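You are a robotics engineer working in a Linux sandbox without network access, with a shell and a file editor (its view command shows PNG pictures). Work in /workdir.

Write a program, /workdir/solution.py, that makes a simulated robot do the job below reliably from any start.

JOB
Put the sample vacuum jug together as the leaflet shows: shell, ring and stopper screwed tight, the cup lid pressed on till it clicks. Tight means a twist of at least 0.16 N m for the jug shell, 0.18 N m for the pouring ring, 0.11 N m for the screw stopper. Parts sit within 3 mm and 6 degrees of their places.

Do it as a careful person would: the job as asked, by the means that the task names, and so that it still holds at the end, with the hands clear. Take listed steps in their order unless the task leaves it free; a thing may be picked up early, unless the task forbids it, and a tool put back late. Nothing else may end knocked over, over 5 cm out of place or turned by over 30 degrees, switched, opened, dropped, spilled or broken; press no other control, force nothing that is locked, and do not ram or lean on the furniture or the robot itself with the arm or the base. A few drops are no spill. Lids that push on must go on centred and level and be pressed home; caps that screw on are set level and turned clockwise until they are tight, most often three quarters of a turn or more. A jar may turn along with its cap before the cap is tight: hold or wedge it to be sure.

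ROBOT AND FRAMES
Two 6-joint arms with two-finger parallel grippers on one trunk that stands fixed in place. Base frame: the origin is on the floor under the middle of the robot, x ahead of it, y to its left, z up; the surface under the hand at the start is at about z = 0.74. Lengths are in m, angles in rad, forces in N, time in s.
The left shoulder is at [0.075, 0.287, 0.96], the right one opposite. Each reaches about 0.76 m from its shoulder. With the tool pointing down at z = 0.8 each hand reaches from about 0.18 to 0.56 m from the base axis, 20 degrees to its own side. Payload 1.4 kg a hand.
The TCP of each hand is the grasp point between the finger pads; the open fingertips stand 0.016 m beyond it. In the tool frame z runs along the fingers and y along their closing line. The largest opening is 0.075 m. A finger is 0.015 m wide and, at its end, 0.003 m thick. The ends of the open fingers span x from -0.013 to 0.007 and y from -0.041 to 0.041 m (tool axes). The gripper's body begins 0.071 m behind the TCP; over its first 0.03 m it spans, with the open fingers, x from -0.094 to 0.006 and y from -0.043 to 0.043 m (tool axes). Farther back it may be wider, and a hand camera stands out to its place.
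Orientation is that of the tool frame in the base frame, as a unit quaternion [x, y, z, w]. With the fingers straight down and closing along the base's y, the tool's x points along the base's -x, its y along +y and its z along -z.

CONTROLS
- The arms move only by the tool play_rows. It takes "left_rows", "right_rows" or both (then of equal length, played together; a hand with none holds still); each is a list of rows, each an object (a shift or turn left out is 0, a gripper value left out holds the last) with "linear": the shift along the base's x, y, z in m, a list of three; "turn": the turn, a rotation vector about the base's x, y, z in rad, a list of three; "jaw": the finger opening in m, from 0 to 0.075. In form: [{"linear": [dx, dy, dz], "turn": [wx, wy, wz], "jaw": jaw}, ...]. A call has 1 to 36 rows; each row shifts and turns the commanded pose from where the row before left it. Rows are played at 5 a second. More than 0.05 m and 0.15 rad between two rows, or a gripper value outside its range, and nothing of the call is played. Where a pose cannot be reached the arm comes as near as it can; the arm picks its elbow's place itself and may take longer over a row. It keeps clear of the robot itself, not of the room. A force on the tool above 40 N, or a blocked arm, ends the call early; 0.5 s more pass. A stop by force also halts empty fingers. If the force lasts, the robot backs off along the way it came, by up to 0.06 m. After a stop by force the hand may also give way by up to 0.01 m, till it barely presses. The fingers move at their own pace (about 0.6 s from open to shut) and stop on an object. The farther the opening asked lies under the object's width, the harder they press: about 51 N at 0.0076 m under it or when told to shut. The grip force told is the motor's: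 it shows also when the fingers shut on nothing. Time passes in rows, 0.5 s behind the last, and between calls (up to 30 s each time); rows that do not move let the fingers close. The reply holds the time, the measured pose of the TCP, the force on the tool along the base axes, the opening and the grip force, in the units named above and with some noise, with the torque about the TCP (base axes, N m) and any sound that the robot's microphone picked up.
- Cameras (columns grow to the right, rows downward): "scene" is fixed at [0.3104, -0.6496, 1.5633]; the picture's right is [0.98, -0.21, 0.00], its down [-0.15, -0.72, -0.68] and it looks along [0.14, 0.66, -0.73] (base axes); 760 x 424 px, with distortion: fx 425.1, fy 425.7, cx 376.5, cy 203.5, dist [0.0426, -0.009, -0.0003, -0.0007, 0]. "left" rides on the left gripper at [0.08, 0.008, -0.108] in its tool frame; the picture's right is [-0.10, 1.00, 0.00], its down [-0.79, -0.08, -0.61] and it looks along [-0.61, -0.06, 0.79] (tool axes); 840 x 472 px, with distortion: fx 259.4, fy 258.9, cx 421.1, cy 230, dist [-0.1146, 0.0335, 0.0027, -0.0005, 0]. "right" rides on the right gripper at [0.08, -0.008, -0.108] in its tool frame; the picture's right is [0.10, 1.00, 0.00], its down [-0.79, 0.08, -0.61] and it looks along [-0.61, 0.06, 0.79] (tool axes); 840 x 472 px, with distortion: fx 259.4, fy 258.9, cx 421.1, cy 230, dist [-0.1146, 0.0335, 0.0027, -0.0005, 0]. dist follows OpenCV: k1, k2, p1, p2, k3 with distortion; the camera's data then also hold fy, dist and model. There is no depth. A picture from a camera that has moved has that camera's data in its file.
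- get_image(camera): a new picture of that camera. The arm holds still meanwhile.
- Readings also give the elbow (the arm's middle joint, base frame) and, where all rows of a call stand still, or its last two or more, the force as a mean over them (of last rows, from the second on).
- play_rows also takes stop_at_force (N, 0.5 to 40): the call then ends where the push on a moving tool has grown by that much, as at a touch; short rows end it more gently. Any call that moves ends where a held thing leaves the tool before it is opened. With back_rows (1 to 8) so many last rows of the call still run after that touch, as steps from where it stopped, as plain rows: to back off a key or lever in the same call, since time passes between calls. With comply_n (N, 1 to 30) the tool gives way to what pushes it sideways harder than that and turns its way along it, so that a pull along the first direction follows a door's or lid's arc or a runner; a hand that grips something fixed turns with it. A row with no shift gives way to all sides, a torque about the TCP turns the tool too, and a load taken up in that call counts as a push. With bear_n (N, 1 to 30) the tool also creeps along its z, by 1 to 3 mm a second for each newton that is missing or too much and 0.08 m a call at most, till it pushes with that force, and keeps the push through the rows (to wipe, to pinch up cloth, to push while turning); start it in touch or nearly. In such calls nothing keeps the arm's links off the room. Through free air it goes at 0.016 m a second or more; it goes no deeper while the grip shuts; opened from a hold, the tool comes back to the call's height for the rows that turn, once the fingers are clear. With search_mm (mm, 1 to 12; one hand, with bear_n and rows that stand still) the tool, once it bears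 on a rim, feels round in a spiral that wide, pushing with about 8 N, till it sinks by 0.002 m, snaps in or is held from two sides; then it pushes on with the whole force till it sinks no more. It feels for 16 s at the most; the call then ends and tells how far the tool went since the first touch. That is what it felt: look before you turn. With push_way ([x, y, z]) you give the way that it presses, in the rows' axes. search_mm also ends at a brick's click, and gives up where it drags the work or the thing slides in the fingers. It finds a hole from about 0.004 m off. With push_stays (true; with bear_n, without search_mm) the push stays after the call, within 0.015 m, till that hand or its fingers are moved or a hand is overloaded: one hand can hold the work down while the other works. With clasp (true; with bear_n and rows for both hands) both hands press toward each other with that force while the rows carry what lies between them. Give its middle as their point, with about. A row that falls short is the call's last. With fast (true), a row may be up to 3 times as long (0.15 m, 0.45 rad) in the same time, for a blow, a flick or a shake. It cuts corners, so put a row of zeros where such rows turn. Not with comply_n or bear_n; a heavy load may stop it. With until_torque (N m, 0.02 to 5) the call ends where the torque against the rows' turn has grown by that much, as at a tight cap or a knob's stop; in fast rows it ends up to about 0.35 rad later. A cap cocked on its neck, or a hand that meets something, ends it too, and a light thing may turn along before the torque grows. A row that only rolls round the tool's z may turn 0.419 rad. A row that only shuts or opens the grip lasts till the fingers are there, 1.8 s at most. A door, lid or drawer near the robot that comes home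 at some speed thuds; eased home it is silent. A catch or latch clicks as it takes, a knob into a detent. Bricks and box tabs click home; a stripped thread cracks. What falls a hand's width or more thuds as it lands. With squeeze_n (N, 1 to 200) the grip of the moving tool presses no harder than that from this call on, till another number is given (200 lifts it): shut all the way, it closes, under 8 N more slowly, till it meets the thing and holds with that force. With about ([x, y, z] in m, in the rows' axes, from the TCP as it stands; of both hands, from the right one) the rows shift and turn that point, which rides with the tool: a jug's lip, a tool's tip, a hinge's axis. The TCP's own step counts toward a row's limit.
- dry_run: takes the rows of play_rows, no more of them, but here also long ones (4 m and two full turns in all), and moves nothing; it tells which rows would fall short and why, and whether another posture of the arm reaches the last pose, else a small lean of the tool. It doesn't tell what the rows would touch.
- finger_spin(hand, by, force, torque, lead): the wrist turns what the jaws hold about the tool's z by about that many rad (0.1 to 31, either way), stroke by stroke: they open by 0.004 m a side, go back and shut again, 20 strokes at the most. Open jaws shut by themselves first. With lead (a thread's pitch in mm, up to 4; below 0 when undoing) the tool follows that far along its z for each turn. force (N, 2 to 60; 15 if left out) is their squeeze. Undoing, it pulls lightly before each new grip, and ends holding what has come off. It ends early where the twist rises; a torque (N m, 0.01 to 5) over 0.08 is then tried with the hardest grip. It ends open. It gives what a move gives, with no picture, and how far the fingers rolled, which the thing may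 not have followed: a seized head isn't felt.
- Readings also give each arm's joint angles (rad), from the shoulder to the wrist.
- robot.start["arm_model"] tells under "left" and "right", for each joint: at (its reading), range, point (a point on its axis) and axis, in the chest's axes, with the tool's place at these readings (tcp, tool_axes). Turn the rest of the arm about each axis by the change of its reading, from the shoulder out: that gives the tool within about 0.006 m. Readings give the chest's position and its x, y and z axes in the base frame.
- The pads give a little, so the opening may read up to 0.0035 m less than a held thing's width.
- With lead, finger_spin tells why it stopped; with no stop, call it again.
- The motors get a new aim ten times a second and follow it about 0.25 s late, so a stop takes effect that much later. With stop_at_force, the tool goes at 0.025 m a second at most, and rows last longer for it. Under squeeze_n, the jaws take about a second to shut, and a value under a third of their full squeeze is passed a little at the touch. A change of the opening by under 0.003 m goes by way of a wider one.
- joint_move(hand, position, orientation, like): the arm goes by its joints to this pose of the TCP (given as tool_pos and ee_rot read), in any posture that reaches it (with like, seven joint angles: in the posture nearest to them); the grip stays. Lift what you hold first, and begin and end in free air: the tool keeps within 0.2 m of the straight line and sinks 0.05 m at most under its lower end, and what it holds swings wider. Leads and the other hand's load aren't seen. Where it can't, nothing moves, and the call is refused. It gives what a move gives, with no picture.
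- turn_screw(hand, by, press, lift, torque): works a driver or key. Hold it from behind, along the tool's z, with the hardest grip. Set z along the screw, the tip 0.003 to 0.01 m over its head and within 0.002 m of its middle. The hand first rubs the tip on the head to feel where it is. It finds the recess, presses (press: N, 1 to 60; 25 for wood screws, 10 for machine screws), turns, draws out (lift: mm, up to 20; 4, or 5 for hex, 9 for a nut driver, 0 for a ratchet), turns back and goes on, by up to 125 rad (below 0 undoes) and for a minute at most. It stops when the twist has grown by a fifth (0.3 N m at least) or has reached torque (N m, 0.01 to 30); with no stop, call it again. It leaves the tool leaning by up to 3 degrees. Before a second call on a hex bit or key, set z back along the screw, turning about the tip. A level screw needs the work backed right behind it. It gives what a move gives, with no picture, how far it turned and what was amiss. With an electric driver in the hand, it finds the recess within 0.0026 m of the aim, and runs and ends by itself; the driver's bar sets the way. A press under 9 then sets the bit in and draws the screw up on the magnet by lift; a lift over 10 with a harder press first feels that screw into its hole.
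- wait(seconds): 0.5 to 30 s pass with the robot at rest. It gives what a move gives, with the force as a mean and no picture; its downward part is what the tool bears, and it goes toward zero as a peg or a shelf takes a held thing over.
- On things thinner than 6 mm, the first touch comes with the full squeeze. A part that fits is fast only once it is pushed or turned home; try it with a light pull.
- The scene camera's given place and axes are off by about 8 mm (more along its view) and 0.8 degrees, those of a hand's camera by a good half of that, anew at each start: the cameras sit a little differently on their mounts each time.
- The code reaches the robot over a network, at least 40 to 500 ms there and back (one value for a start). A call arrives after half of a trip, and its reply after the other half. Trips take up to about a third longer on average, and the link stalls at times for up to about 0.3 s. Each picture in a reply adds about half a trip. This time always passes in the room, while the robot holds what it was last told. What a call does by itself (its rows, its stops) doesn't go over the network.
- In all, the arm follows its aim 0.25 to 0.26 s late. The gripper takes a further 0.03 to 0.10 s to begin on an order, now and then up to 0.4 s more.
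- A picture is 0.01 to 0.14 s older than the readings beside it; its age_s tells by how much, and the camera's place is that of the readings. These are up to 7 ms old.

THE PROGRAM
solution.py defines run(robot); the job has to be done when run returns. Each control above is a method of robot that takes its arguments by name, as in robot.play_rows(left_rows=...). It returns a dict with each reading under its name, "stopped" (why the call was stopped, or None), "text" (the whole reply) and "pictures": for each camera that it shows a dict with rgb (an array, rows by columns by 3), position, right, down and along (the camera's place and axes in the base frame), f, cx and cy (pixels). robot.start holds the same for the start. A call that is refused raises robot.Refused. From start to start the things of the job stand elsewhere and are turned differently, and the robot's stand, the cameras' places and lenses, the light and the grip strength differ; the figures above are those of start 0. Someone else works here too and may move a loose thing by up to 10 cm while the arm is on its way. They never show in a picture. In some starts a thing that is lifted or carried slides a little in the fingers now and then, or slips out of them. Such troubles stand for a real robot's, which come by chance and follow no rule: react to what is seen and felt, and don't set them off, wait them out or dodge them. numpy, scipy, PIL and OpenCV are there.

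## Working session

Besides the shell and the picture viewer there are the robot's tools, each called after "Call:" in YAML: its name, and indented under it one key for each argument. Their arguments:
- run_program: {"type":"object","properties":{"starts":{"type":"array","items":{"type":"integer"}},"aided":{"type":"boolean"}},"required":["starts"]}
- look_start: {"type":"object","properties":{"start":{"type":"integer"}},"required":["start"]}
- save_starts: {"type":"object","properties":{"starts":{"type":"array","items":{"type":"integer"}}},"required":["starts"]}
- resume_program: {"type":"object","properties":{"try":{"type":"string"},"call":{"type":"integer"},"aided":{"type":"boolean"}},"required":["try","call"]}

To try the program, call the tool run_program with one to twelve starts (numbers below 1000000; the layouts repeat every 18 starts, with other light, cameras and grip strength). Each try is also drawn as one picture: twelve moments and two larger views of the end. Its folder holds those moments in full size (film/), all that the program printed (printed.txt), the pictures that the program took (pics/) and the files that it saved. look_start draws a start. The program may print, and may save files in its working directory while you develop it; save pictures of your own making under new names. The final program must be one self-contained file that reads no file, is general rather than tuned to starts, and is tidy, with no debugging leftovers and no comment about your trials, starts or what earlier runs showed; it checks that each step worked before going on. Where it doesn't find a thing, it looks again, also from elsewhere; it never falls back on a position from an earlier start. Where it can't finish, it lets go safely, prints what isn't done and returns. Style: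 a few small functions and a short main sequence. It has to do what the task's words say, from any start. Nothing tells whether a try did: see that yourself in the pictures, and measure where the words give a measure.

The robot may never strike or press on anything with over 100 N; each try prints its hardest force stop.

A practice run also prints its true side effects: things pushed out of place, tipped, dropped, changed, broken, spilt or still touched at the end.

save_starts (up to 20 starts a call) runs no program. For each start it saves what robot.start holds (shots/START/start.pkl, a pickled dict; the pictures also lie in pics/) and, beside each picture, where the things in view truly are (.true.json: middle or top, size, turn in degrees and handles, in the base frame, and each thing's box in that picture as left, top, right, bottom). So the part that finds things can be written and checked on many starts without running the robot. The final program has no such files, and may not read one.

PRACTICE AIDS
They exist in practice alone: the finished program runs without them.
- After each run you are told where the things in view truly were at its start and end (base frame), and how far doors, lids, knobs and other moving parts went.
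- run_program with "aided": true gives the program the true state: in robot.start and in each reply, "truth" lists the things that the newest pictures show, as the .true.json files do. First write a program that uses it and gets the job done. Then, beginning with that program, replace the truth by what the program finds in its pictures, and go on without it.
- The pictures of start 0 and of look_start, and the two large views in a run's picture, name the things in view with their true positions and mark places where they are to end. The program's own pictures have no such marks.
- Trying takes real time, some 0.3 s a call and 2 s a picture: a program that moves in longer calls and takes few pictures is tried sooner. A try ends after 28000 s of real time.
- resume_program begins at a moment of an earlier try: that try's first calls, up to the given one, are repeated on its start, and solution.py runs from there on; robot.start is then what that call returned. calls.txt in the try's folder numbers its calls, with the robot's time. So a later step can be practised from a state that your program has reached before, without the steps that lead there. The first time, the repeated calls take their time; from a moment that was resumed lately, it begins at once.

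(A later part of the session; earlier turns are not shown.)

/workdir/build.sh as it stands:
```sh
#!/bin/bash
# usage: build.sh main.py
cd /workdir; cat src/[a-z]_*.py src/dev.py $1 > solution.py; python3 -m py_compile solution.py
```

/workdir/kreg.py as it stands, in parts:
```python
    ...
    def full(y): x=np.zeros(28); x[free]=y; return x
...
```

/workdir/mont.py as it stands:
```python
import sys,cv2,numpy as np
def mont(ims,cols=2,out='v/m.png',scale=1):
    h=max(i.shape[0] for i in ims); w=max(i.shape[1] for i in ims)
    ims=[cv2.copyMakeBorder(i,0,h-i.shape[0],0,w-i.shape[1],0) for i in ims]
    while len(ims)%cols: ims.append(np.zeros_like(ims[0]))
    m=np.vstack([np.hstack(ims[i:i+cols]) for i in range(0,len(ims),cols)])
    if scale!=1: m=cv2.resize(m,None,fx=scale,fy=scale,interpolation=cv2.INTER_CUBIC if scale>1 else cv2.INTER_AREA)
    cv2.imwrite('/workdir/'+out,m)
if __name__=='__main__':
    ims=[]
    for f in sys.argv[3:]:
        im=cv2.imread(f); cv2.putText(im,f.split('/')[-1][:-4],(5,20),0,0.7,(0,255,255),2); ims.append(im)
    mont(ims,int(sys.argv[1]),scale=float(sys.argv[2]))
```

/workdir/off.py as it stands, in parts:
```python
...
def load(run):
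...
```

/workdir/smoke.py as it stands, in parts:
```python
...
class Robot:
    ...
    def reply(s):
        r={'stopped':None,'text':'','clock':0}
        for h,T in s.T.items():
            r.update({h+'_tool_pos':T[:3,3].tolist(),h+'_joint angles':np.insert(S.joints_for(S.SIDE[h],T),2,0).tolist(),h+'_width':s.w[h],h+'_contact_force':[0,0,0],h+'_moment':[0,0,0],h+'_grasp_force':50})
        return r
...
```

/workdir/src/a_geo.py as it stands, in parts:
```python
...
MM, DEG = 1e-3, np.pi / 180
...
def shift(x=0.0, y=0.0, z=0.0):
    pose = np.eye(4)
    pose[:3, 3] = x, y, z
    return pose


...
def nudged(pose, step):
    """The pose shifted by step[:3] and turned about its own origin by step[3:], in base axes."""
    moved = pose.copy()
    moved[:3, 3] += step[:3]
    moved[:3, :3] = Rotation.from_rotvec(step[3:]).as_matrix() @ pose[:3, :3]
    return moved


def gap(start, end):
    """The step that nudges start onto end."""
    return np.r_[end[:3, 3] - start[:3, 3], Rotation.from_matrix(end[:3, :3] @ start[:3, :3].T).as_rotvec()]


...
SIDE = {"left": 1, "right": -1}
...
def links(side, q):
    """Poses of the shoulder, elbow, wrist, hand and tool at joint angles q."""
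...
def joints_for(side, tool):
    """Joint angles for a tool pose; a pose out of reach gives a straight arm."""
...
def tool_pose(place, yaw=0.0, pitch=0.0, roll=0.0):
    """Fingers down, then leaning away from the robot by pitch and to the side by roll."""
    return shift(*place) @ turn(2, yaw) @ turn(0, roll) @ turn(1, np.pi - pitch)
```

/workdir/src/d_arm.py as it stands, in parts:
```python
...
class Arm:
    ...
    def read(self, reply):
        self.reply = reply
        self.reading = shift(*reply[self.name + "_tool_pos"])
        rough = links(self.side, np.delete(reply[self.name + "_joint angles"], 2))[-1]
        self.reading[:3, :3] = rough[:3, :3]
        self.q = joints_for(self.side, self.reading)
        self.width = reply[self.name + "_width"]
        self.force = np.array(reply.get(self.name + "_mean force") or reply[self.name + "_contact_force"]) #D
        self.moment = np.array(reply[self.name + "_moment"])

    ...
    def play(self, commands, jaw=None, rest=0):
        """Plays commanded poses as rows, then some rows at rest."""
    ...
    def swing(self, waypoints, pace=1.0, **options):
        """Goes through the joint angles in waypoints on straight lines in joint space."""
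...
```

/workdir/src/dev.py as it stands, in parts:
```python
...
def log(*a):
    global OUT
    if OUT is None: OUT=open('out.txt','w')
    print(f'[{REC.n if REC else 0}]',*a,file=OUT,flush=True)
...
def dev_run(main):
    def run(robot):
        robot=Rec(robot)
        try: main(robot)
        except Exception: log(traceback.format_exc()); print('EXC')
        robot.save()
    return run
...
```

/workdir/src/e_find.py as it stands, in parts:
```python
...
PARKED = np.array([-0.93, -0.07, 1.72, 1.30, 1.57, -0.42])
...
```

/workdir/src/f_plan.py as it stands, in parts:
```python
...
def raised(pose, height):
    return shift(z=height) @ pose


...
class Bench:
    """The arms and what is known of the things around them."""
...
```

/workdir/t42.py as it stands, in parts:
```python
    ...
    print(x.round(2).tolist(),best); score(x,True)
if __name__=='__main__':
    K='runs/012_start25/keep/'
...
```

```bash
cd /workdir && awk -F'[][]' '$2>=422 && $2<=470' runs/014_start2/out.txt | cut -c1-150; echo; awk -F'[][]' '$2>=551 && $2<=566' runs/014_start2/out.txt | cut -c1-150;  awk -F'[][]' '$2>=824 && $2<=840' runs/014_start2/out.txt | cut -c1-150
```

```text
[422]  closed 0.0512 [-0.1  -0.02 -0.14]
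[423]   turn 48 10 0.013 [ 2.396 -1.494  3.002 -0.197 -0.007 -1.095] [ 0.  -0.7 10.3]
[424]   turn 36 10 0.003 [ 1.882 -1.634  3.033 -0.397 -0.309 -1.125] [-1.2 -1.9  9. ]
[425]   turn 24 10 -0.007 [ 2.518 -1.313  3.304 -0.306 -0.19  -0.862] [-0.3 -1.1  6.7]
[426]   turn 12 10 0.003 [ 3.115 -1.778  3.574 -0.24  -0.436 -1.176] [ 0.1 -0.5  8.8]
[427]   turn 0 10 0.013 [ 2.982 -2.211  3.719 -0.313 -0.481 -1.26 ] [ 0.2 -0.2  7.8]
[428]   turn -12 10 0.043 [ 3.15  -2.369  3.782 -0.515 -0.805 -1.521] [-1.3  1.3  8. ]
[429]   turn -24 10 0.043 [ 2.335 -3.655  3.829 -0.844 -0.745 -1.949] [-0.5  1.4  8. ]
[430]   turn -36 10 0.033 [ 1.984 -4.841  3.736 -1.051 -0.72  -1.746] [-0.5  0.3  8.1]
[431]   turn -48 10 0.023 [ 1.945 -5.692  3.727 -1.09  -0.616 -1.655] [-0.3  1.5  5.8]
[432]   turn -60 10 0.133 [ 0.573 -5.531  3.303 -1.263 -0.247 -1.848] [1.4 0.4 9.8]
[433]   turn -72 10 0.063 [ 0.652 -5.739  3.519 -1.112 -0.073 -2.214] [0.6 0.2 9.6]
[434]   turn -76 16 0.103 [ 0.235 -4.986  4.443 -1.352 -0.232 -2.436] [ 0.6  1.2 15.2]
[435]   turn -80 16 0.133 [ 0.392 -5.365  4.361 -1.127 -0.052 -2.652] [ 0.1 -0.6 14.9]
[436]   turn -84 16 0.123 [ 0.475 -5.899  4.394 -1.322 -0.173 -2.643] [-0.4  0.9 14.8]
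[437]   turn -88 22 0.233 [ 0.554 -5.997  5.142 -1.355 -0.32  -2.979] [-0.1  0.1 19.3]
[438]   turn -92 22 0.193 [ 0.529 -6.303  5.311 -1.342 -0.439 -2.856] [-0.5 -0.6 19.8]
[439]   turn -96 22 0.183 [ 1.062 -6.722  5.586 -1.398 -0.457 -2.96 ] [ 0.1  0.1 20.6]
[440]   turn -100 28 0.253 [ 2.139 -7.529  7.148 -1.773 -0.813 -3.99 ] [-0.6  0.4 24.7]
[444] inspect shell left 0.61 [0.323 3.747 1.295] [-0.138  0.097  0.01 ] lean 0.4/0 age 0
[451]  closed 0.0512 [ 0.04 -0.18  0.16]
[452]   turn 56 28 0.308 [ 4.266 -5.349  6.403 -1.285 -1.06  -2.108] [ 0.2 -1.5 23.8]
[456] inspect shell left 0.61 [-1.238  1.003  1.057] [-0.328  0.098 -0.227] lean 0.4/0 age 0
[464]  closed 0.0512 [-0.11 -0.13  0.45]
[465]   turn 56 28 0.223 [ 3.824 -4.458  6.659 -1.323 -1.103 -1.88 ] [-0.3  0.3 23.2]
[469] inspect shell left 0.57 [-0.33   1.239  1.149] [ 0.353  0.211 -0.136] lean 0.4/0 age 0

[551]  closed 0.0506 [ 0.49 -0.18  0.17]
[552]   turn 48 10 0.027 [ 0.233 -1.616  0.626 -0.55   0.1   -0.924] [0.2 0.2 8.6]
[553]   turn 36 10 0.087 [ 0.281 -2.504  0.616 -0.396  0.101 -1.235] [-0.5  0.4  8.4]
[554]   turn 24 10 0.077 [-1.739 -3.417  0.84  -0.333  0.176 -1.431] [-1.4  0.3  7.5]
[555]   turn 12 10 0.087 [-3.389 -1.673  0.558 -0.481  0.204 -1.4  ] [0.1 1.  8. ]
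[556]   turn 8 16 0.247 [-3.017 -1.703  1.434 -0.409  0.291 -2.19 ] [-0.2  0.7 15.8]
[557]   turn 4 16 0.137 [-3.567 -2.431  1.355 -0.493  0.207 -2.124] [ 0.7  0.5 14.1]
[558]   turn 0 16 0.127 [-3.974 -0.932  1.339 -0.544  0.244 -1.998] [ 0.5 -0.2 14. ]
[559]   turn -4 22 0.237 [-3.509 -1.165  2.042 -0.35   0.374 -3.017] [-0.5 -1.6 21. ]
[560]   turn -8 22 0.227 [-2.883 -1.373  2.1   -0.44   0.293 -2.606] [-1.7  0.2 19.8]
[561]   turn -12 22 0.247 [-3.071 -1.659  2.075 -0.445  0.292 -2.71 ] [-0.4  0.4 20.4]
[562]   turn -16 28 0.277 [-3.581 -1.561  2.76  -0.453  0.296 -3.043] [-0.3 -0.3 25.7]
[563]   turn -20 28 0.257 [-3.453 -1.188  2.817 -0.547  0.055 -2.921] [-0.2  1.1 26.2]
[564]   turn -24 28 0.297 [-2.685 -1.414  2.945 -0.432  0.176 -3.08 ] [ 0.8 -0.3 24.9]
[564] TIGHT shell 0.277 28 0.013
[824]   turn -24 10 0.009 [ 1.845 -0.145  1.657 -0.112 -0.487 -0.679] [-1.6  1.1  8.3]
[825]   turn -36 10 0.089 [ 2.719 -1.685  1.643 -0.239 -0.727 -1.225] [0.9 0.5 7. ]
[826]   turn -48 10 0.059 [ 3.959 -1.804  1.631 -0.499 -0.747 -1.253] [0.4 0.5 5.1]
[827]   turn -60 10 0.109 [ 3.553 -2.409  1.937 -0.717 -0.795 -1.796] [0.8 0.2 9.6]
[828]   turn -64 16 0.239 [ 3.955 -2.516  2.481 -0.78  -0.822 -2.245] [ 2.2 -0.9 14.7]
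[829]   turn -68 16 0.149 [ 3.404 -3.031  2.581 -0.977 -1.041 -2.24 ] [-0.9  0.2 12.8]
[830]   turn -72 16 0.229 [ 3.738 -2.66   2.558 -0.628 -0.672 -1.762] [ 0.9 -0.8 14.3]
[831]   turn -76 22 0.269 [ 3.73  -2.346  3.195 -0.701 -0.776 -2.613] [ 0.3  0.  19.7]
[832]   turn -80 22 0.189 [ 4.028 -2.903  3.309 -0.987 -0.975 -2.494] [ 0.2 -1.  19.5]
[833]   turn -84 22 0.239 [ 4.874 -3.332  3.289 -1.039 -0.918 -2.712] [-0.5 -0.9 19. ]
[834]   turn -88 28 0.229 [ 5.982 -3.918  4.9   -1.071 -1.269 -3.282] [ 1.  -0.3 23.6]
[835]   turn -92 28 0.399 [ 6.064 -4.771  4.622 -1.36  -1.461 -2.992] [-0.2  0.1 25. ]
[836]   turn -96 28 0.449 [ 6.925 -7.424  5.791 -1.859 -1.646 -3.275] [ 0.8 -0.6 24.6]
[836] TIGHT ring 0.359 28 0.011
```

```bash
cd /workdir && awk -F'[][]' '$2>=172 && $2<=236' runs/014_start7/out.txt | cut -c1-170; cat t20.py; ls runs/014_start7/keep | head -30
```

```text
[173]  measure cushion 0.44 [ 0.922  0.593  0.046 -1.074 -2.037 -0.038] off truth [ 1.302 -1.321  0.8  ] lean 0.6/1 age 0
[175]  measure cushion 0.51 [ 0.703 -0.572  0.277 -0.099  0.35  -0.004] off truth [-0.537  0.826  0.712] lean 0.9/2 age 0
[175]  measure base 0.51 [-0.065  1.903  1.587 -0.028 -0.026 -0.   ] off truth [-0.502  1.256  1.587] lean 0.0/0 age 0
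[181]  measure cushion 0.35 [ 0.187  0.605  0.005 -0.022  0.123  0.003] off truth [-0.68   0.737  1.092] lean 0.3/1 age 0
[181]  measure base 0.49 [-0.043 -0.133 -0.336 -0.252 -0.049 -0.   ] off truth [-0.554  1.172  1.252] lean 0.3/0 age 0
[182]   sink 13.3 [  0.68    0.206 -13.827   0.108  -0.255   0.015] [ 0.2  0.  -0.1] [ 0.   -0.01  0.04]
[183]   sink 11.1 [  0.465  -0.448 -11.144  -0.003  -0.284   0.006] [ 0.6 -1.1 -0.5] [ 0.   -0.02  0.02]
[184]   sink 9.1 [ 0.532 -0.376 -8.244 -0.003 -0.283  0.006] [0.7 0.8 0.4] [0.03 0.01 0.03]
[185]   sink 9.1 [ 0.434 -0.275 -8.343 -0.003 -0.283  0.006] [-0.6  0.1 -0.2] [-0.05  0.03  0.02]
[186]   sink 9.1 [ 0.43  -0.476 -7.847 -0.002 -0.283  0.006] [-0.6  0.4  0.6] [0.01 0.01 0.01]
[187]   sink 9.1 [ 0.431 -0.476 -7.947 -0.002 -0.283  0.006] [-0.4  0.6 -1.2] [ 0.01 -0.01  0.02]
[188]   sink 9.1 [ 0.333 -0.474 -7.947 -0.002 -0.283  0.006] [-0.1 -0.2  0.1] [0.   0.02 0.04]
[189]   sink 9.1 [ 0.332 -0.376 -7.946 -0.002 -0.283  0.006] [ 0.1  0.5 -0.3] [-0.01 -0.01  0.  ]
[190]   sink 9.1 [-0.246  0.578 -7.333 -0.099 -0.348  0.005] [ 0.   0.8 -0.8] [ 0.01 -0.03 -0.02]
[191]   sink 7.6 [-0.195  0.94  -7.419  0.089 -0.219  0.008] [-0.3  0.   0. ] [ 0.03 -0.01  0.03]
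[192]   sink 6.1 [-0.568  0.91  -7.124 -0.004 -0.285  0.006] [-0.5  0.2  1. ] [-0.02 -0.01  0.02]
[193]   sink 4.6 [-0.775  0.686 -5.732 -0.051 -0.314 -0.109] [-0.2  0.6 -0.1] [ 0.01  0.   -0.01]
[194]   sink 3.1 [-0.801  0.717 -5.428  0.043 -0.25  -0.107] [-0.3  0.2  1.6] [ 0.03  0.   -0.01]
[195]   sink 1.6 [-0.29   1.29  -5.12   0.012 -0.316 -0.102] [-1.3  1.   2.1] [0.02 0.03 0.01]
[196]   sink -0.4 [-0.487  1.095 -4.925  0.014 -0.317 -0.102] [0.3 1.  2.2] [0.02 0.06 0.02]
[197]   sink -2.4 [-0.697  1.013 -4.626  0.062 -0.286 -0.101] [-0.8  1.4  4.2] [0.07 0.03 0.  ]
[197]  rests cushion 0 4.625682078366888
[200]  measure cushion 0.31 [-0.545 -0.383  0.533 -0.04   0.31   0.007] off truth [-1.046  0.9    1.79 ] lean 0.2/1 age 0
[200]  measure base 0.48 [-0.244 -0.462  0.42  -0.112  0.017  0.   ] off truth [-0.795  0.731  1.672] lean 0.4/0 age 0
[201]   sink 12.7 [ -0.17    0.109 -14.895   0.068   0.054   0.003] [-0.5  1.5  0.3] [ 0.02 -0.01  0.03]
[202]   sink 10.3 [ -1.039   1.393 -13.965   0.35    0.244   0.008] [-0.3 -0.2  0.1] [ 0.01  0.02 -0.01]
[203]   sink 8.0 [ -1.458   1.377 -11.469   0.352   0.243   0.008] [-0.2 -0.1  0.5] [ 0.    0.   -0.03]
[204]   sink 6.0 [-0.897  0.876 -9.577  0.4    0.277  0.009] [ 0.3  0.3 -0.2] [0.   0.01 0.02]
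[205]   sink 4.0 [-0.795  0.857 -8.382  0.373  0.212 -0.1  ] [ 0.3  0.  -0.8] [-0.03  0.04  0.01]
[206]   sink 2.0 [-0.778  0.567 -6.293  0.164  0.118  0.005] [-1.   0.5  1.4] [ 0.    0.03 -0.01]
[207]   sink 0.0 [-0.894  0.511 -6.094  0.28   0.147 -0.101] [-0.5  0.6  3.4] [ 0.03  0.05 -0.04]
[207]  rests cushion 1 6.09449242470117
[210]   sink 13.6 [ -0.214  -0.185 -16.209  -0.004  -0.046   0.002] [0.2 0.6 0.3] [-0.01  0.   -0.01]
[211]   sink 10.8 [ -1.905   1.659 -16.165   0.419   0.241  -0.105] [-0.6 -0.1  0.1] [ 0.03  0.02 -0.01]
[212]   sink 8.0 [ -1.99    3.146 -14.525   0.497   0.425   0.03 ] [0.2 0.  0.1] [ 0.05 -0.02  0.  ]
[212]  rests cushion 2 14.525055121193397
[214]   sink 13.2 [ -1.375   1.145 -15.786   0.046   0.077   0.004] [-0.7  0.2  0.1] [-0.01  0.04  0.  ]
[215]   sink 10.5 [ -2.151   2.448 -15.353   0.376   0.3     0.009] [-0.2 -0.5 -0.1] [-0.02  0.02 -0.02]
[216]   sink 7.9 [ -2.579   2.97  -14.342   0.47    0.363   0.011] [-0.4  0.   0.8] [0.01 0.03 0.02]
[216]  rests cushion 3 14.341948445754094
[220]  measure cushion 0.39 [ 0.251  0.06  -0.507  0.225 -0.23  -0.002] off truth [-1.478  1.553  1.16 ] lean 0.4/1 age 0
[220]  measure base 0.49 [-0.079  0.192 -0.061 -0.101 -0.015 -0.   ] off truth [-0.876  0.942  1.611] lean 0.5/0 age 0
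[221]   sink 13.8 [ -0.9     1.909 -16.903   0.182   0.257  -0.219] [-0.4 -0.3 -0.7] [-0.01 -0.01 -0.04]
[222]   sink 10.8 [ -1.432   2.26  -16.097   0.336   0.334  -0.271] [-0.7 -0.1  0.8] [-0.02 -0.02  0.02]
[223]   sink 8.1 [ -1.985   2.472 -13.692   0.42    0.417  -0.33 ] [-0.2 -0.4  0.1] [-0.01 -0.02 -0.02]
[223]  rests cushion 4 13.692318166994566
[227]  measure cushion 0.36 [-0.643 -0.046 -0.283  0.037 -0.189  0.004] off truth [-0.834  1.593  1.806] lean 0.3/1 age 0
[227]  measure base 0.51 [ 0.419  0.103 -0.017 -0.033 -0.019  0.   ] off truth [-0.46   1.052  1.594] lean 0.5/0 age 0
[228]   sink 13.6 [  1.001   0.43  -15.809   0.106   0.419  -0.059] [ 0.7 -0.4 -0.6] [ 0.03 -0.01  0.03]
[229]   sink 10.9 [  0.045   0.807 -15.194   0.325   0.609   0.052] [-0.5  0.1 -0.6] [0.02 0.04 0.02]
[230]   sink 8.3 [  0.456   0.991 -12.383   0.378   0.73    0.021] [-1.2  0.3 -0.7] [0.04 0.   0.03]
[231]   sink 6.3 [ 0.372  0.78  -9.5    0.392  0.61  -0.055] [-0.5 -0.4  0.3] [ 0.02 -0.01  0.  ]
[232]   sink 6.3 [-0.107  0.154 -9.614  0.279  0.58  -0.063] [-0.4  0.4 -0.4] [0.   0.   0.01]
[233]   sink 4.8 [ 0.165  0.837 -8.696  0.305  0.645  0.16 ] [0.4 0.1 0.5] [0.01 0.   0.01]
[234]   sink 2.8 [-1.373  0.704 -7.6    0.448  0.743 -0.067] [-0.3 -0.2 -0.2] [ 0.    0.   -0.02]
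[235]   sink 0.8 [-0.694  0.068 -5.413  0.401  0.713 -0.068] [-0.3  0.7  0.6] [ 0.04 -0.01 -0.02]
[236]   sink -1.2 [-0.61   0.082 -5.211  0.448  0.745 -0.067] [-0.4  0.3  1.4] [0.06 0.03 0.02]
[236]  rests cushion 5 5.210957317416387
from off import *
# usage: t20.py part size keepfiles...
n=sys.argv[1]; size=float(sys.argv[2]); ims=[]
for f in sys.argv[3:]:
    views,things,truth=kept(f); p=named(things,n)
    for v in views:
        c=carry(p.pose,p.middle)
        ims+=[zoom(v,[],c,size,n=420),zoom(v,things,c,size,n=420)]
mont(ims,4)
032_locate.pkl
032_survey.pkl
034_hover_base.pkl
042_measure_base.pkl
044_measure_base.pkl
053_down_base.pkl
086_locate.pkl
088_hover_base.pkl
098_measure_base.pkl
1007_measure_cup.pkl
1009_measure_cup.pkl
100_measure_base.pkl
1016_measure_cup.pkl
1041_inspect_cup.pkl
1044_inspect_cup.pkl
1054_inspect_cup.pkl
110_down_base.pkl
143_locate.pkl
145_hover_base.pkl
151_measure_base.pkl
153_measure_base.pkl
163_down_base.pkl
167_hover_cushion.pkl
173_measure_cushion.pkl
175_measure_cushion.pkl
181_measure_cushion.pkl
200_measure_cushion.pkl
220_measure_cushion.pkl
227_measure_cushion.pkl
252_measure_cushion.pkl
```

```bash
cd /workdir; cat off.py; cat t30.py
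```

```text
# offline helpers: load src modules and recorded runs
import pickle,time,glob,sys,os
for f in sorted(glob.glob('/workdir/src/[a-z]_*.py')): exec(compile(open(f).read(),f,'exec'))
from mont import mont
log=print if os.environ.get('V') else (lambda *a:None)
np.set_printoptions(precision=3,suppress=True,linewidth=200)
NAMES={'rubber cushion':'cushion','silvered glass liner':'liner','neck seal':'seal','jug handle':'handle','jug shell':'shell','pouring ring':'ring','screw stopper':'stopper','cup lid':'cup','jug base':'base','grey work board':'board'}
class Fake:
    def __init__(s,start): s.start=start
def load(run):
    start,calls=pickle.load(open(f'/workdir/runs/{run}/rec.pkl','rb'))
    arms=[Arm(Fake(start),n) for n in SIDE]
    views=[];truth={};scene=None
    for n,k,r in [('s',{},start)]+calls:
        for t in r.get('truth',[]) or []:
            if t['name'] in NAMES: truth[NAMES[t['name']]]=t
        if 'left_tool_pos' in r:
            for a in arms: a.read(r)
        if n=='get_image':
            if k['camera']=='scene': scene=r['pictures']['scene']
            else:
                a=arms[k['camera']=='right']; views.append(View(a,r['pictures'][a.name]))
    return arms,views,truth,scene
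def draw(view,things,scale=1,crop=None,col=(0,255,255),mask=True):
    im=np.ascontiguousarray(np.clip(view.rgb*view.arm.gain,0,255).astype('uint8')[:,:,::-1])
    o=np.zeros(2)
    if crop is not None:
        o=np.array(crop[:2]); M=np.array([[scale,0,-o[0]*scale],[0,scale,-o[1]*scale]],float)
        im=cv2.warpAffine(im,M,(int(crop[2]*scale),int(crop[3]*scale)),flags=cv2.INTER_CUBIC)
    elif scale!=1: im=cv2.warpAffine(im,np.array([[scale,0,0],[0,scale,0]],float),(int(840*scale),int(472*scale)),flags=cv2.INTER_CUBIC)
    if mask and crop is None and scale==1:
        cs,_=cv2.findContours(view.mask,cv2.RETR_LIST,cv2.CHAIN_APPROX_SIMPLE); cv2.drawContours(im,cs,-1,(255,0,255),1)
    for t in things:
        p,_=view.outline(t,t.pose,things)
        if len(p):
            for u in (view.project(p)-o)*scale: cv2.circle(im,(int(u[0]*16),int(u[1]*16)),10,col,-1,cv2.LINE_AA,4)
    return im
def zoom(view,things,point,size,n=320,**k):
    c=view.project(np.array(point,float)); h=size/2*view.focal[0]/max(0.02,carry(inverse(view.pose),np.array(point,float))[2])
    im=draw(view,things,n/(2*h),(c[0]-h,c[1]-h,2*h+.01,2*h+.01),**k)
    return im[:n,:n]
def calibrated(run):
    arms,views,truth,scene=load(run); views=views[:14]
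    for a in arms: balance(a,[v for v in views if v.arm is a]); fit_mount(a,[v for v in views if v.arm is a])
    board=rough_calibration(views,arms); adjust(views,{board:doubt((20,20,0),(0,0,5))},(24,12,6,3),arms=arms)
    return arms,views,truth,board
class _U(pickle.Unpickler):  # dev
    def persistent_load(s,n): return globals().get(n)
def kept(path,fresh=True):
    n,truth,(views,things)=_U(open(path,'rb')).load()
    for v in views:
        if not hasattr(v.arm,'gain'): balance(v.arm,[v])
    if fresh:
        for t in things:
            if t.name=='board': t.__init__(t.pose)
            else: t.__init__(t.name,t.pose)
    return views,things,truth
def named(things,n): return next(t for t in things if t.name==n)
def ck(path):
    n,truth,b=_U(open(path,'rb')).load(); b.board=Board(b.board.pose)
    for p in b.parts.values(): p.__init__(p.name,p.pose)
    return b,truth
from off import *
run=sys.argv[1]; lo,hi=int(sys.argv[2]),int(sys.argv[3])
start,calls=pickle.load(open(f'runs/{run}/rec.pkl','rb'))
cmd={h:links(SIDE[h],np.delete(start[h+'_joint angles'],2))[-1] for h in SIDE}
for h in SIDE: cmd[h][:3,3]=start[h+'_tool_pos']
prev={h:None for h in SIDE}
for n,(name,k,r) in enumerate(calls,1):
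    if name!='play_rows': continue
    for h in SIDE:
        rows=k.get(h+'_rows')
        if not rows: continue
        c0=cmd[h]
        for row in rows: cmd[h]=nudged(cmd[h],np.r_[row.get('linear',[0,0,0]),row.get('turn',[0,0,0])].astype(float))
        T=links(SIDE[h],np.delete(r[h+'_joint angles'],2))[-1]; T[:3,3]=r[h+'_tool_pos']
        q=joints_for(SIDE[h],T); qc=joints_for(SIDE[h],cmd[h])
        if prev[h] is not None and lo<=n<=hi:
            print(n,h[0],len(rows),'dc',np.round(gap(c0,cmd[h])[:3]/MM,1),'dx',np.round(gap(prev[h][1],T)[:3]/MM,1),'dq',np.round((q-prev[h][0])/DEG,2)[:5],'lag',np.round((qc-q)/DEG,2)[:5])
        prev[h]=q,T
```

```bash
cd /workdir && cat > t50.py <<'EOF'
from off import *
def trace(run):
    start,calls=pickle.load(open(f'runs/{run}/rec.pkl','rb'))
    def rd(r,h):
        T=links(SIDE[h],np.delete(r[h+'_joint angles'],2))[-1]; T[:3,3]=r[h+'_tool_pos']; return T
    cmd={h:rd(start,h) for h in SIDE}; prev={h:None for h in SIDE}; out=[]
    for n,(name,k,r) in enumerate(calls,1):
        if name!='play_rows': continue
        for h in SIDE:
            rows=k.get(h+'_rows')
            if not rows: continue
            qc0=joints_for(SIDE[h],cmd[h])
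            for row in rows: cmd[h]=nudged(cmd[h],np.r_[row.get('linear',[0,0,0]),row.get('turn',[0,0,0])].astype(float))
            q=joints_for(SIDE[h],rd(r,h)); qc=joints_for(SIDE[h],cmd[h])
            if prev[h] is not None: out.append(dict(n=n,h=h,rows=len(rows),q=q,qc=qc,dq=q-prev[h],dc=qc-qc0,F=np.array(r[h+'_contact_force']),M=np.array(r[h+'_moment']),w=r[h+'_width'],g=r[h+'_grasp_force'],qr=np.delete(r[h+'_joint angles'],2)))
            prev[h]=q
    return out
if __name__=='__main__':
    runs=sys.argv[1:]; W=300;H=220
    im=np.full((H*2*len(runs),W*6,3),255,'uint8')
    for i,run in enumerate(runs):
        tr=trace(run); pickle.dump(tr,open(f'/tmp/tr_{run}.pkl','wb'))
        for a,h in enumerate(SIDE):
            for j in range(6):
                ox,oy=j*W,(2*i+a)*H
                cv2.rectangle(im,(ox,oy),(ox+W,oy+H),(0,0,0)); cv2.line(im,(ox,oy+H//2),(ox+W,oy+H//2),(200,200,200)); cv2.line(im,(ox+W//2,oy),(ox+W//2,oy+H),(200,200,200))
                for k in (-1,-.5,.5,1): cv2.line(im,(ox,int(oy+H/2-k*70)),(ox+8,int(oy+H/2-k*70)),(0,0,0))
                cv2.putText(im,f'{run[4:]} {h} J{j+1}',(ox+12,oy+15),0,0.45,(0,0,0))
                for t in tr:
                    if t['h']!=h or np.linalg.norm(t['F'])>2.2: continue
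                    x=np.arcsinh(t['dq'][j]/DEG/0.1)*18; y=(t['qc']-t['q'])[j]/DEG*70
                    if abs(y)<H/2 and abs(x)<W/2: cv2.circle(im,(int(ox+W/2+x),int(oy+H/2-y)),1,(0,0,255) if t['g']>10 else (255,0,0),-1)
    cv2.imwrite('v/m.png',im)
EOF
python3 t50.py 014_start2 014_start3 014_start7
```

```text
(no output)
```

View /workdir/v/m.png

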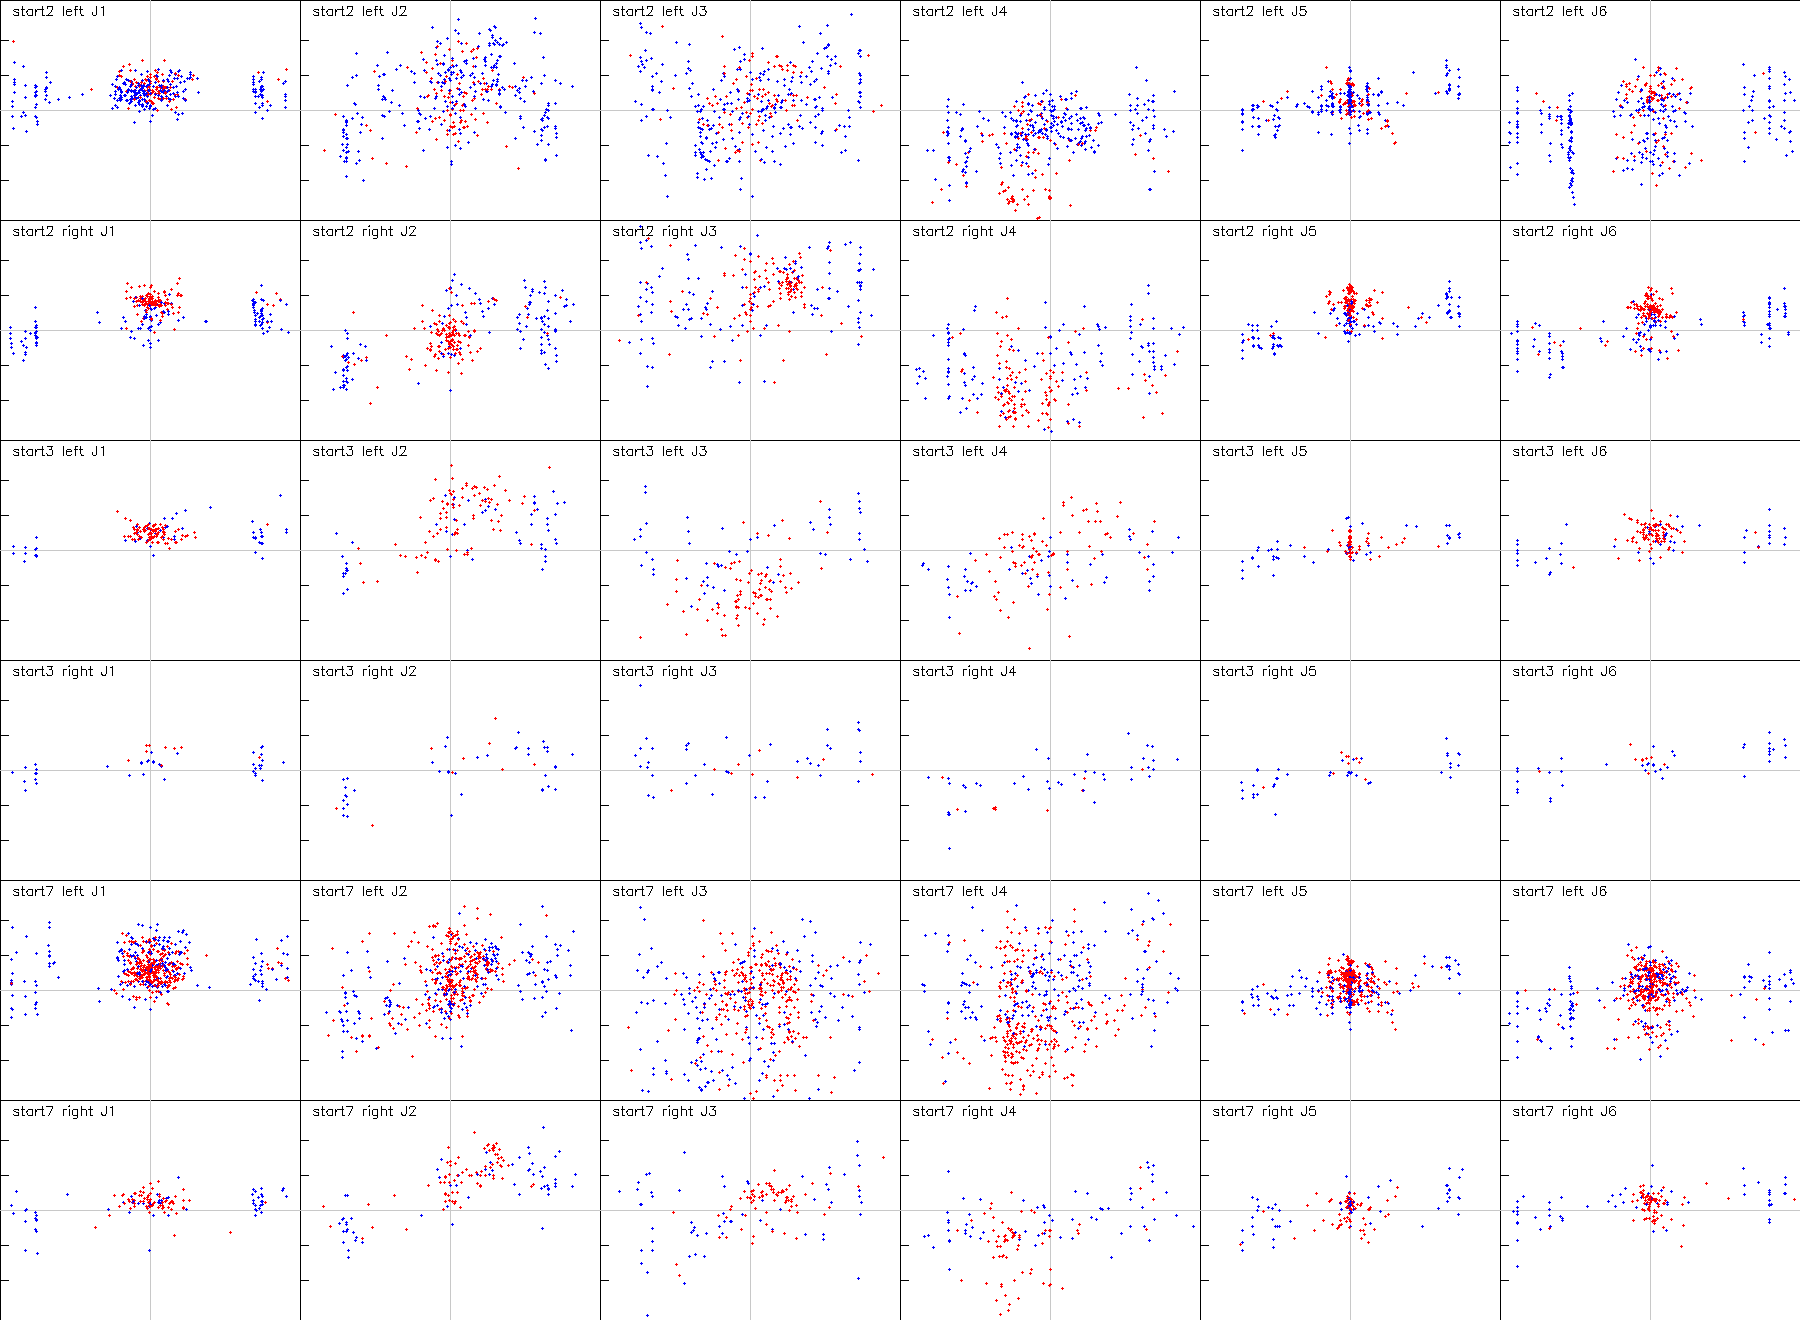

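```bash
cd /workdir && cat > t51.py <<'EOF'
from off import *
run=sys.argv[1]; lo,hi=int(sys.argv[2]),int(sys.argv[3])
tr=pickle.load(open(f'/tmp/tr_{run}.pkl','rb'))
np.set_printoptions(precision=2,suppress=True,linewidth=220,formatter={'float':lambda x:f'{x:6.2f}'})
for t in tr:
    if lo<=t['n']<=hi: print(t['n'],t['rows'],'dc',t['dc'][:4]/DEG,'dq',t['dq'][:4]/DEG,'lag',(t['qc']-t['q'])[:4]/DEG,'F',t['F'])
EOF
python3 t51.py 014_start7 176 236; python3 - <<'EOF'
import pickle,numpy as np
for run in ('014_start2','014_start3','014_start7'):
    tr=pickle.load(open(f'/tmp/tr_{run}.pkl','rb'))
    for h in ('left','right'):
        F=np.array([t['F'] for t in tr if t['h']==h and t['rows']>8 and t['g']<10]); M=np.array([t['M'] for t in tr if t['h']==h and t['rows']>8 and t['g']<10])
        print(run,h,len(F),F.mean(0).round(2),F.std(0).round(2),np.abs(F).max(0),M.std(0).round(3))
EOF
```

```text
176 2 dc [  0.12   2.48   2.47  -5.06] dq [  0.31   1.83   2.25  -4.42] lag [  0.19   0.42   0.35  -1.04] F [ -0.20   0.50   0.30]
177 1 dc [  0.10   0.40  -0.01  -0.39] dq [  0.04   0.54   0.06  -0.53] lag [  0.25   0.28   0.28  -0.90] F [ -1.20   1.20   0.20]
178 1 dc [  0.02   1.46   0.58  -2.04] dq [  0.01   1.37   0.56  -2.27] lag [  0.26   0.37   0.31  -0.67] F [ -0.10   1.10   0.10]
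179 1 dc [  0.04  -0.02   0.22  -0.20] dq [  0.09   0.02  -0.01  -0.01] lag [  0.21   0.32   0.54  -0.86] F [ -0.60   0.70  -0.80]
180 1 dc [ -0.03  -0.04   0.23  -0.19] dq [  0.07   0.04   0.24  -0.17] lag [  0.12   0.24   0.52  -0.87] F [  0.40  -0.20   0.20]
182 1 dc [  0.17   0.52   0.11  -0.68] dq [  0.13   0.32   0.18  -0.61] lag [  0.16   0.44   0.45  -0.94] F [  0.20   0.00  -0.10]
183 1 dc [ -0.05   0.37   0.08  -0.45] dq [ -0.06   0.42   0.12  -0.43] lag [  0.17   0.39   0.41  -0.96] F [  0.60  -1.10  -0.50]
184 1 dc [ -0.01   0.37   0.01  -0.38] dq [  0.02   0.46   0.15  -0.60] lag [  0.14   0.30   0.28  -0.74] F [  0.70   0.80   0.40]
185 1 dc [ -0.02   0.05  -0.08   0.04] dq [ -0.00   0.01  -0.04   0.04] lag [  0.12   0.34   0.24  -0.74] F [ -0.60   0.10  -0.20]
186 1 dc [ -0.02   0.04  -0.06   0.03] dq [ -0.02   0.05   0.07  -0.12] lag [  0.13   0.33   0.11  -0.59] F [ -0.60   0.40   0.60]
187 1 dc [ -0.01   0.05  -0.09   0.04] dq [  0.00  -0.02  -0.01   0.02] lag [  0.12   0.39   0.02  -0.57] F [ -0.40   0.60  -1.20]
188 1 dc [ -0.01   0.05  -0.09   0.04] dq [ -0.01   0.01  -0.02   0.01] lag [  0.12   0.43  -0.05  -0.54] F [ -0.10  -0.20   0.10]
189 1 dc [ -0.00   0.05  -0.08   0.03] dq [  0.01   0.01  -0.02   0.01] lag [  0.11   0.47  -0.11  -0.52] F [  0.10   0.50  -0.30]
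190 1 dc [ -0.01   0.04  -0.07   0.03] dq [  0.01   0.35  -0.42   0.19] lag [  0.10   0.16   0.25  -0.68] F [  0.00   0.80  -0.80]
191 1 dc [ -0.01   0.19   0.16  -0.35] dq [  0.04  -0.11   0.22  -0.33] lag [  0.05   0.46   0.19  -0.69] F [ -0.30   0.00   0.00]
192 1 dc [ -0.03   0.17   0.19  -0.36] dq [ -0.05   0.15  -0.18   0.15] lag [  0.08   0.49   0.57  -1.21] F [ -0.50   0.20   1.00]
193 1 dc [  0.00   0.16   0.21  -0.37] dq [ -0.04   0.24   0.02  -0.20] lag [  0.12   0.40   0.77  -1.37] F [ -0.20   0.60  -0.10]
194 1 dc [  0.02   0.17   0.20  -0.37] dq [  0.00  -0.02   0.15  -0.25] lag [  0.14   0.58   0.82  -1.49] F [ -0.30   0.20   1.60]
195 1 dc [  0.02   0.16   0.21  -0.37] dq [  0.10   0.12  -0.12   0.06] lag [  0.07   0.63   1.14  -1.92] F [ -1.30   1.00   2.10]
196 1 dc [  0.00   0.33   0.08  -0.41] dq [ -0.04   0.02   0.02  -0.05] lag [  0.12   0.94   1.20  -2.29] F [  0.30   1.00   2.20]
197 1 dc [  0.00   0.33   0.08  -0.41] dq [ -0.04   0.02   0.07  -0.15] lag [  0.16   1.25   1.20  -2.55] F [ -0.80   1.40   4.20]
198 1 dc [ -0.04  -2.97  -0.86   3.82] dq [ -0.02  -1.17   0.10   1.93] lag [  0.13  -0.55   0.24  -0.66] F [  0.20  -0.30  -0.40]
199 1 dc [  0.09  -0.56  -0.15   0.08] dq [  0.19  -0.75  -0.17  -0.05] lag [  0.04  -0.35   0.26  -0.53] F [ -1.00   0.40   1.30]
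201 1 dc [  0.14   0.47   0.31  -0.92] dq [  0.08  -0.01   0.20  -0.42] lag [  0.10   0.13   0.38  -1.03] F [ -0.50   1.50   0.30]
202 1 dc [  0.01   0.37   0.16  -0.53] dq [  0.00   0.18   0.07  -0.59] lag [  0.11   0.32   0.47  -0.97] F [ -0.30  -0.20   0.10]
203 1 dc [  0.01   0.35   0.12  -0.47] dq [ -0.05   0.42   0.08  -0.50] lag [  0.17   0.24   0.51  -0.94] F [ -0.20  -0.10   0.50]
204 1 dc [  0.04   0.16   0.37  -0.53] dq [  0.04   0.14   0.37  -0.57] lag [  0.18   0.26   0.50  -0.89] F [  0.30   0.30  -0.20]
205 1 dc [  0.00   0.32   0.10  -0.42] dq [ -0.00   0.21   0.01  -0.16] lag [  0.18   0.37   0.59  -1.15] F [  0.30   0.00  -0.80]
206 1 dc [  0.00   0.32   0.09  -0.42] dq [ -0.00   0.43  -0.12  -0.08] lag [  0.19   0.27   0.80  -1.49] F [ -1.00   0.50   1.40]
207 1 dc [  0.00   0.33   0.09  -0.42] dq [ -0.04  -0.03   0.15  -0.23] lag [  0.23   0.63   0.74  -1.67] F [ -0.50   0.60   3.40]
208 1 dc [ -0.03  -2.54  -0.81   3.35] dq [  0.10  -1.43  -0.01   2.25] lag [  0.10  -0.48  -0.05  -0.57] F [  0.30  -0.80  -1.40]
209 1 dc [  0.01   0.15  -0.83   0.67] dq [ -0.15  -0.02  -0.92   0.66] lag [  0.26  -0.31   0.03  -0.55] F [ -0.40   0.10  -0.90]
210 1 dc [ -0.10   0.45   0.02  -0.46] dq [ -0.05   0.01   0.09  -0.27] lag [  0.21   0.13  -0.04  -0.75] F [  0.20   0.60   0.30]
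211 1 dc [  0.03   0.43   0.15  -0.58] dq [ -0.05   0.09  -0.02  -0.59] lag [  0.29   0.48   0.13  -0.74] F [ -0.60  -0.10   0.10]
212 1 dc [  0.01   0.43   0.15  -0.58] dq [  0.18   0.35  -0.04  -0.48] lag [  0.12   0.56   0.32  -0.84] F [  0.20   0.00   0.10]
213 1 dc [  0.09  -1.31  -0.32   1.63] dq [  0.03  -0.36  -0.03   1.25] lag [  0.18  -0.39   0.02  -0.46] F [ -0.10  -0.60  -0.20]
214 1 dc [  0.05   0.28   0.41  -0.69] dq [  0.00  -0.03   0.15  -0.41] lag [  0.23  -0.08   0.29  -0.74] F [ -0.70   0.20   0.10]
215 1 dc [  0.05   0.28   0.38  -0.66] dq [  0.01   0.06   0.12  -0.59] lag [  0.26   0.13   0.55  -0.82] F [ -0.20  -0.50  -0.10]
216 1 dc [  0.01   0.41   0.14  -0.54] dq [ -0.01   0.19   0.02  -0.33] lag [  0.28   0.34   0.67  -1.03] F [ -0.40   0.00   0.80]
217 1 dc [ -0.06  -1.11  -0.70   1.80] dq [ -0.11  -0.26  -0.00   1.13] lag [  0.33  -0.50  -0.03  -0.36] F [  0.10  -0.80  -0.90]
218 1 dc [  0.05   0.04  -0.24   0.20] dq [  0.12  -0.17  -0.34   0.39] lag [  0.26  -0.30   0.07  -0.55] F [ -0.50  -0.20  -1.00]
219 1 dc [  0.02   0.10   0.08  -0.18] dq [  0.01   0.01  -0.02   0.01] lag [  0.27  -0.21   0.17  -0.74] F [  0.20  -0.40  -1.00]
221 1 dc [ -0.05   0.33   0.00  -0.40] dq [  0.06   0.06  -0.04  -0.54] lag [  0.16   0.06   0.21  -0.60] F [ -0.40  -0.30  -0.70]
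222 1 dc [ -0.02   0.29   0.45  -0.74] dq [ -0.05   0.11   0.11  -0.39] lag [  0.19   0.24   0.56  -0.94] F [ -0.70  -0.10   0.80]
223 1 dc [  0.01   0.43   0.15  -0.58] dq [ -0.04   0.38   0.15  -0.64] lag [  0.23   0.29   0.56  -0.88] F [ -0.20  -0.40   0.10]
224 1 dc [ -0.09  -1.38  -0.18   1.56] dq [  0.02  -0.52  -0.07   1.16] lag [  0.12  -0.57   0.44  -0.48] F [  0.60   0.00  -1.00]
225 1 dc [ -0.01  -0.10   0.21  -0.11] dq [ -0.06  -0.14   0.02  -0.05] lag [  0.18  -0.53   0.63  -0.53] F [  0.40  -0.50  -0.10]
226 1 dc [ -0.01  -0.08   0.34  -0.26] dq [ -0.06  -0.27   0.54  -0.15] lag [  0.23  -0.34   0.44  -0.64] F [  0.70  -0.90  -0.90]
228 1 dc [ -0.44   0.40   0.01  -0.33] dq [ -0.11   0.08   0.10  -0.35] lag [ -0.10  -0.02   0.34  -0.62] F [  0.70  -0.40  -0.60]
229 1 dc [ -0.08   0.44   0.12  -0.56] dq [ -0.08   0.05   0.17  -0.51] lag [ -0.10   0.37   0.29  -0.66] F [ -0.50   0.10  -0.60]
230 1 dc [  0.01   0.40   0.14  -0.54] dq [  0.12   0.35   0.32  -0.79] lag [ -0.21   0.42   0.11  -0.41] F [ -1.20   0.30  -0.70]
231 1 dc [  0.00   0.32   0.10  -0.42] dq [ -0.08   0.47   0.12  -0.53] lag [ -0.13   0.26   0.09  -0.30] F [ -0.50  -0.40   0.30]
232 1 dc [ -0.06  -0.03   0.06  -0.02] dq [ -0.10   0.01  -0.08   0.18] lag [ -0.09   0.22   0.23  -0.51] F [ -0.40   0.40  -0.40]
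233 1 dc [  0.00   0.23   0.10  -0.33] dq [  0.11   0.18   0.01  -0.24] lag [ -0.20   0.27   0.32  -0.59] F [  0.40   0.10   0.50]
234 1 dc [  0.00   0.32   0.10  -0.42] dq [ -0.21   0.19   0.07  -0.44] lag [  0.01   0.40   0.35  -0.57] F [ -0.30  -0.20  -0.20]
235 1 dc [  0.00   0.33   0.09  -0.42] dq [  0.04   0.24   0.28  -0.47] lag [ -0.02   0.49   0.16  -0.52] F [ -0.30   0.70   0.60]
236 1 dc [  0.00   0.33   0.09  -0.42] dq [  0.01  -0.01   0.09  -0.14] lag [ -0.03   0.82   0.15  -0.80] F [ -0.40   0.30   1.40]
014_start2 left 70 [ 0.08 -0.11  0.07] [0.7  0.54 0.6 ] [2.9 1.6 1.6] [0.023 0.021 0.022]
014_start2 right 56 [ 0.1  -0.01  0.1 ] [0.63 0.58 0.61] [1.9 1.8 1.4] [0.022 0.02  0.026]
014_start3 left 20 [ 0.05 -0.26  0.23] [0.62 0.59 0.63] [1.3 1.3 1.4] [0.027 0.026 0.017]
014_start3 right 17 [-0.    0.15 -0.08] [0.53 0.65 0.69] [1.2 1.2 1.4] [0.02  0.019 0.021]
014_start7 left 54 [-0.06 -0.08 -0.06] [0.84 0.65 0.63] [3.9 1.9 1.3] [0.02  0.019 0.023]
014_start7 right 26 [-0.02  0.27  0.08] [0.53 0.37 0.51] [1.4 0.9 1.1] [0.021 0.02  0.02 ]
```

```bash
cd /workdir && cat > e12.py <<'EOF'
def main(robot):
    bench=Bench(robot); arm=bench.arms[0]
    for a in bench.arms: a.swing([PARKED])
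    T0=tool_pose((0.28,0.02,0.99),-0.9,20*DEG)
    arm.swing([joints_for(1,T0)],rest=1)
    rng=np.random.default_rng(0)
    def J(q): return links(1,q)[-1]
    def rock(T,a,b): return nudged(T,np.r_[0,0,0,a,b,0])
    s=np.array([1,1,1,-1,1,0])
    methods={
     'direct':lambda T,q:[T],
     'dither':lambda T,q:[J(q+s*a*DEG*(-1)**i) for i,a in enumerate((0.7,0.6,0.5,0.4,0.3,0.2,0.1))]+[T],
     'updown':lambda T,q:[raised(T,0.01),raised(T,0.01),T],
     'updownslow':lambda T,q:[raised(T,h) for h in (0.01,0.01,0.008,0.006,0.004,0.002,0)],
     'joint1':lambda T,q:[J(q-s*DEG),J(q-s*DEG),T],
     'rock':lambda T,q:[rock(T,a*DEG*np.cos(i*np.pi/2),a*DEG*np.sin(i*np.pi/2)) for i,a in enumerate(np.linspace(2,0,13))],
     'rock1':lambda T,q:[rock(T,1.5*DEG,1.5*DEG)]*2+[T],
    }
    for name,m in methods.items():
        res=[]
        for k in range(14):
            T=shift(*rng.uniform(-1.5,1.5,2)*MM,rng.uniform(-1,1)*MM)@T0
            arm.play(m(T,joints_for(1,T)))
            res.append(np.r_[gap(T,arm.reading)[:3]/MM,(arm.q-joints_for(1,T))[:5]/DEG])
        res=np.array(res[1:]); log(name,'mean',res.mean(0),'sd',res.std(0))
run=dev_run(main)
EOF
./build.sh e12.py
```

```text
(no output)
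```

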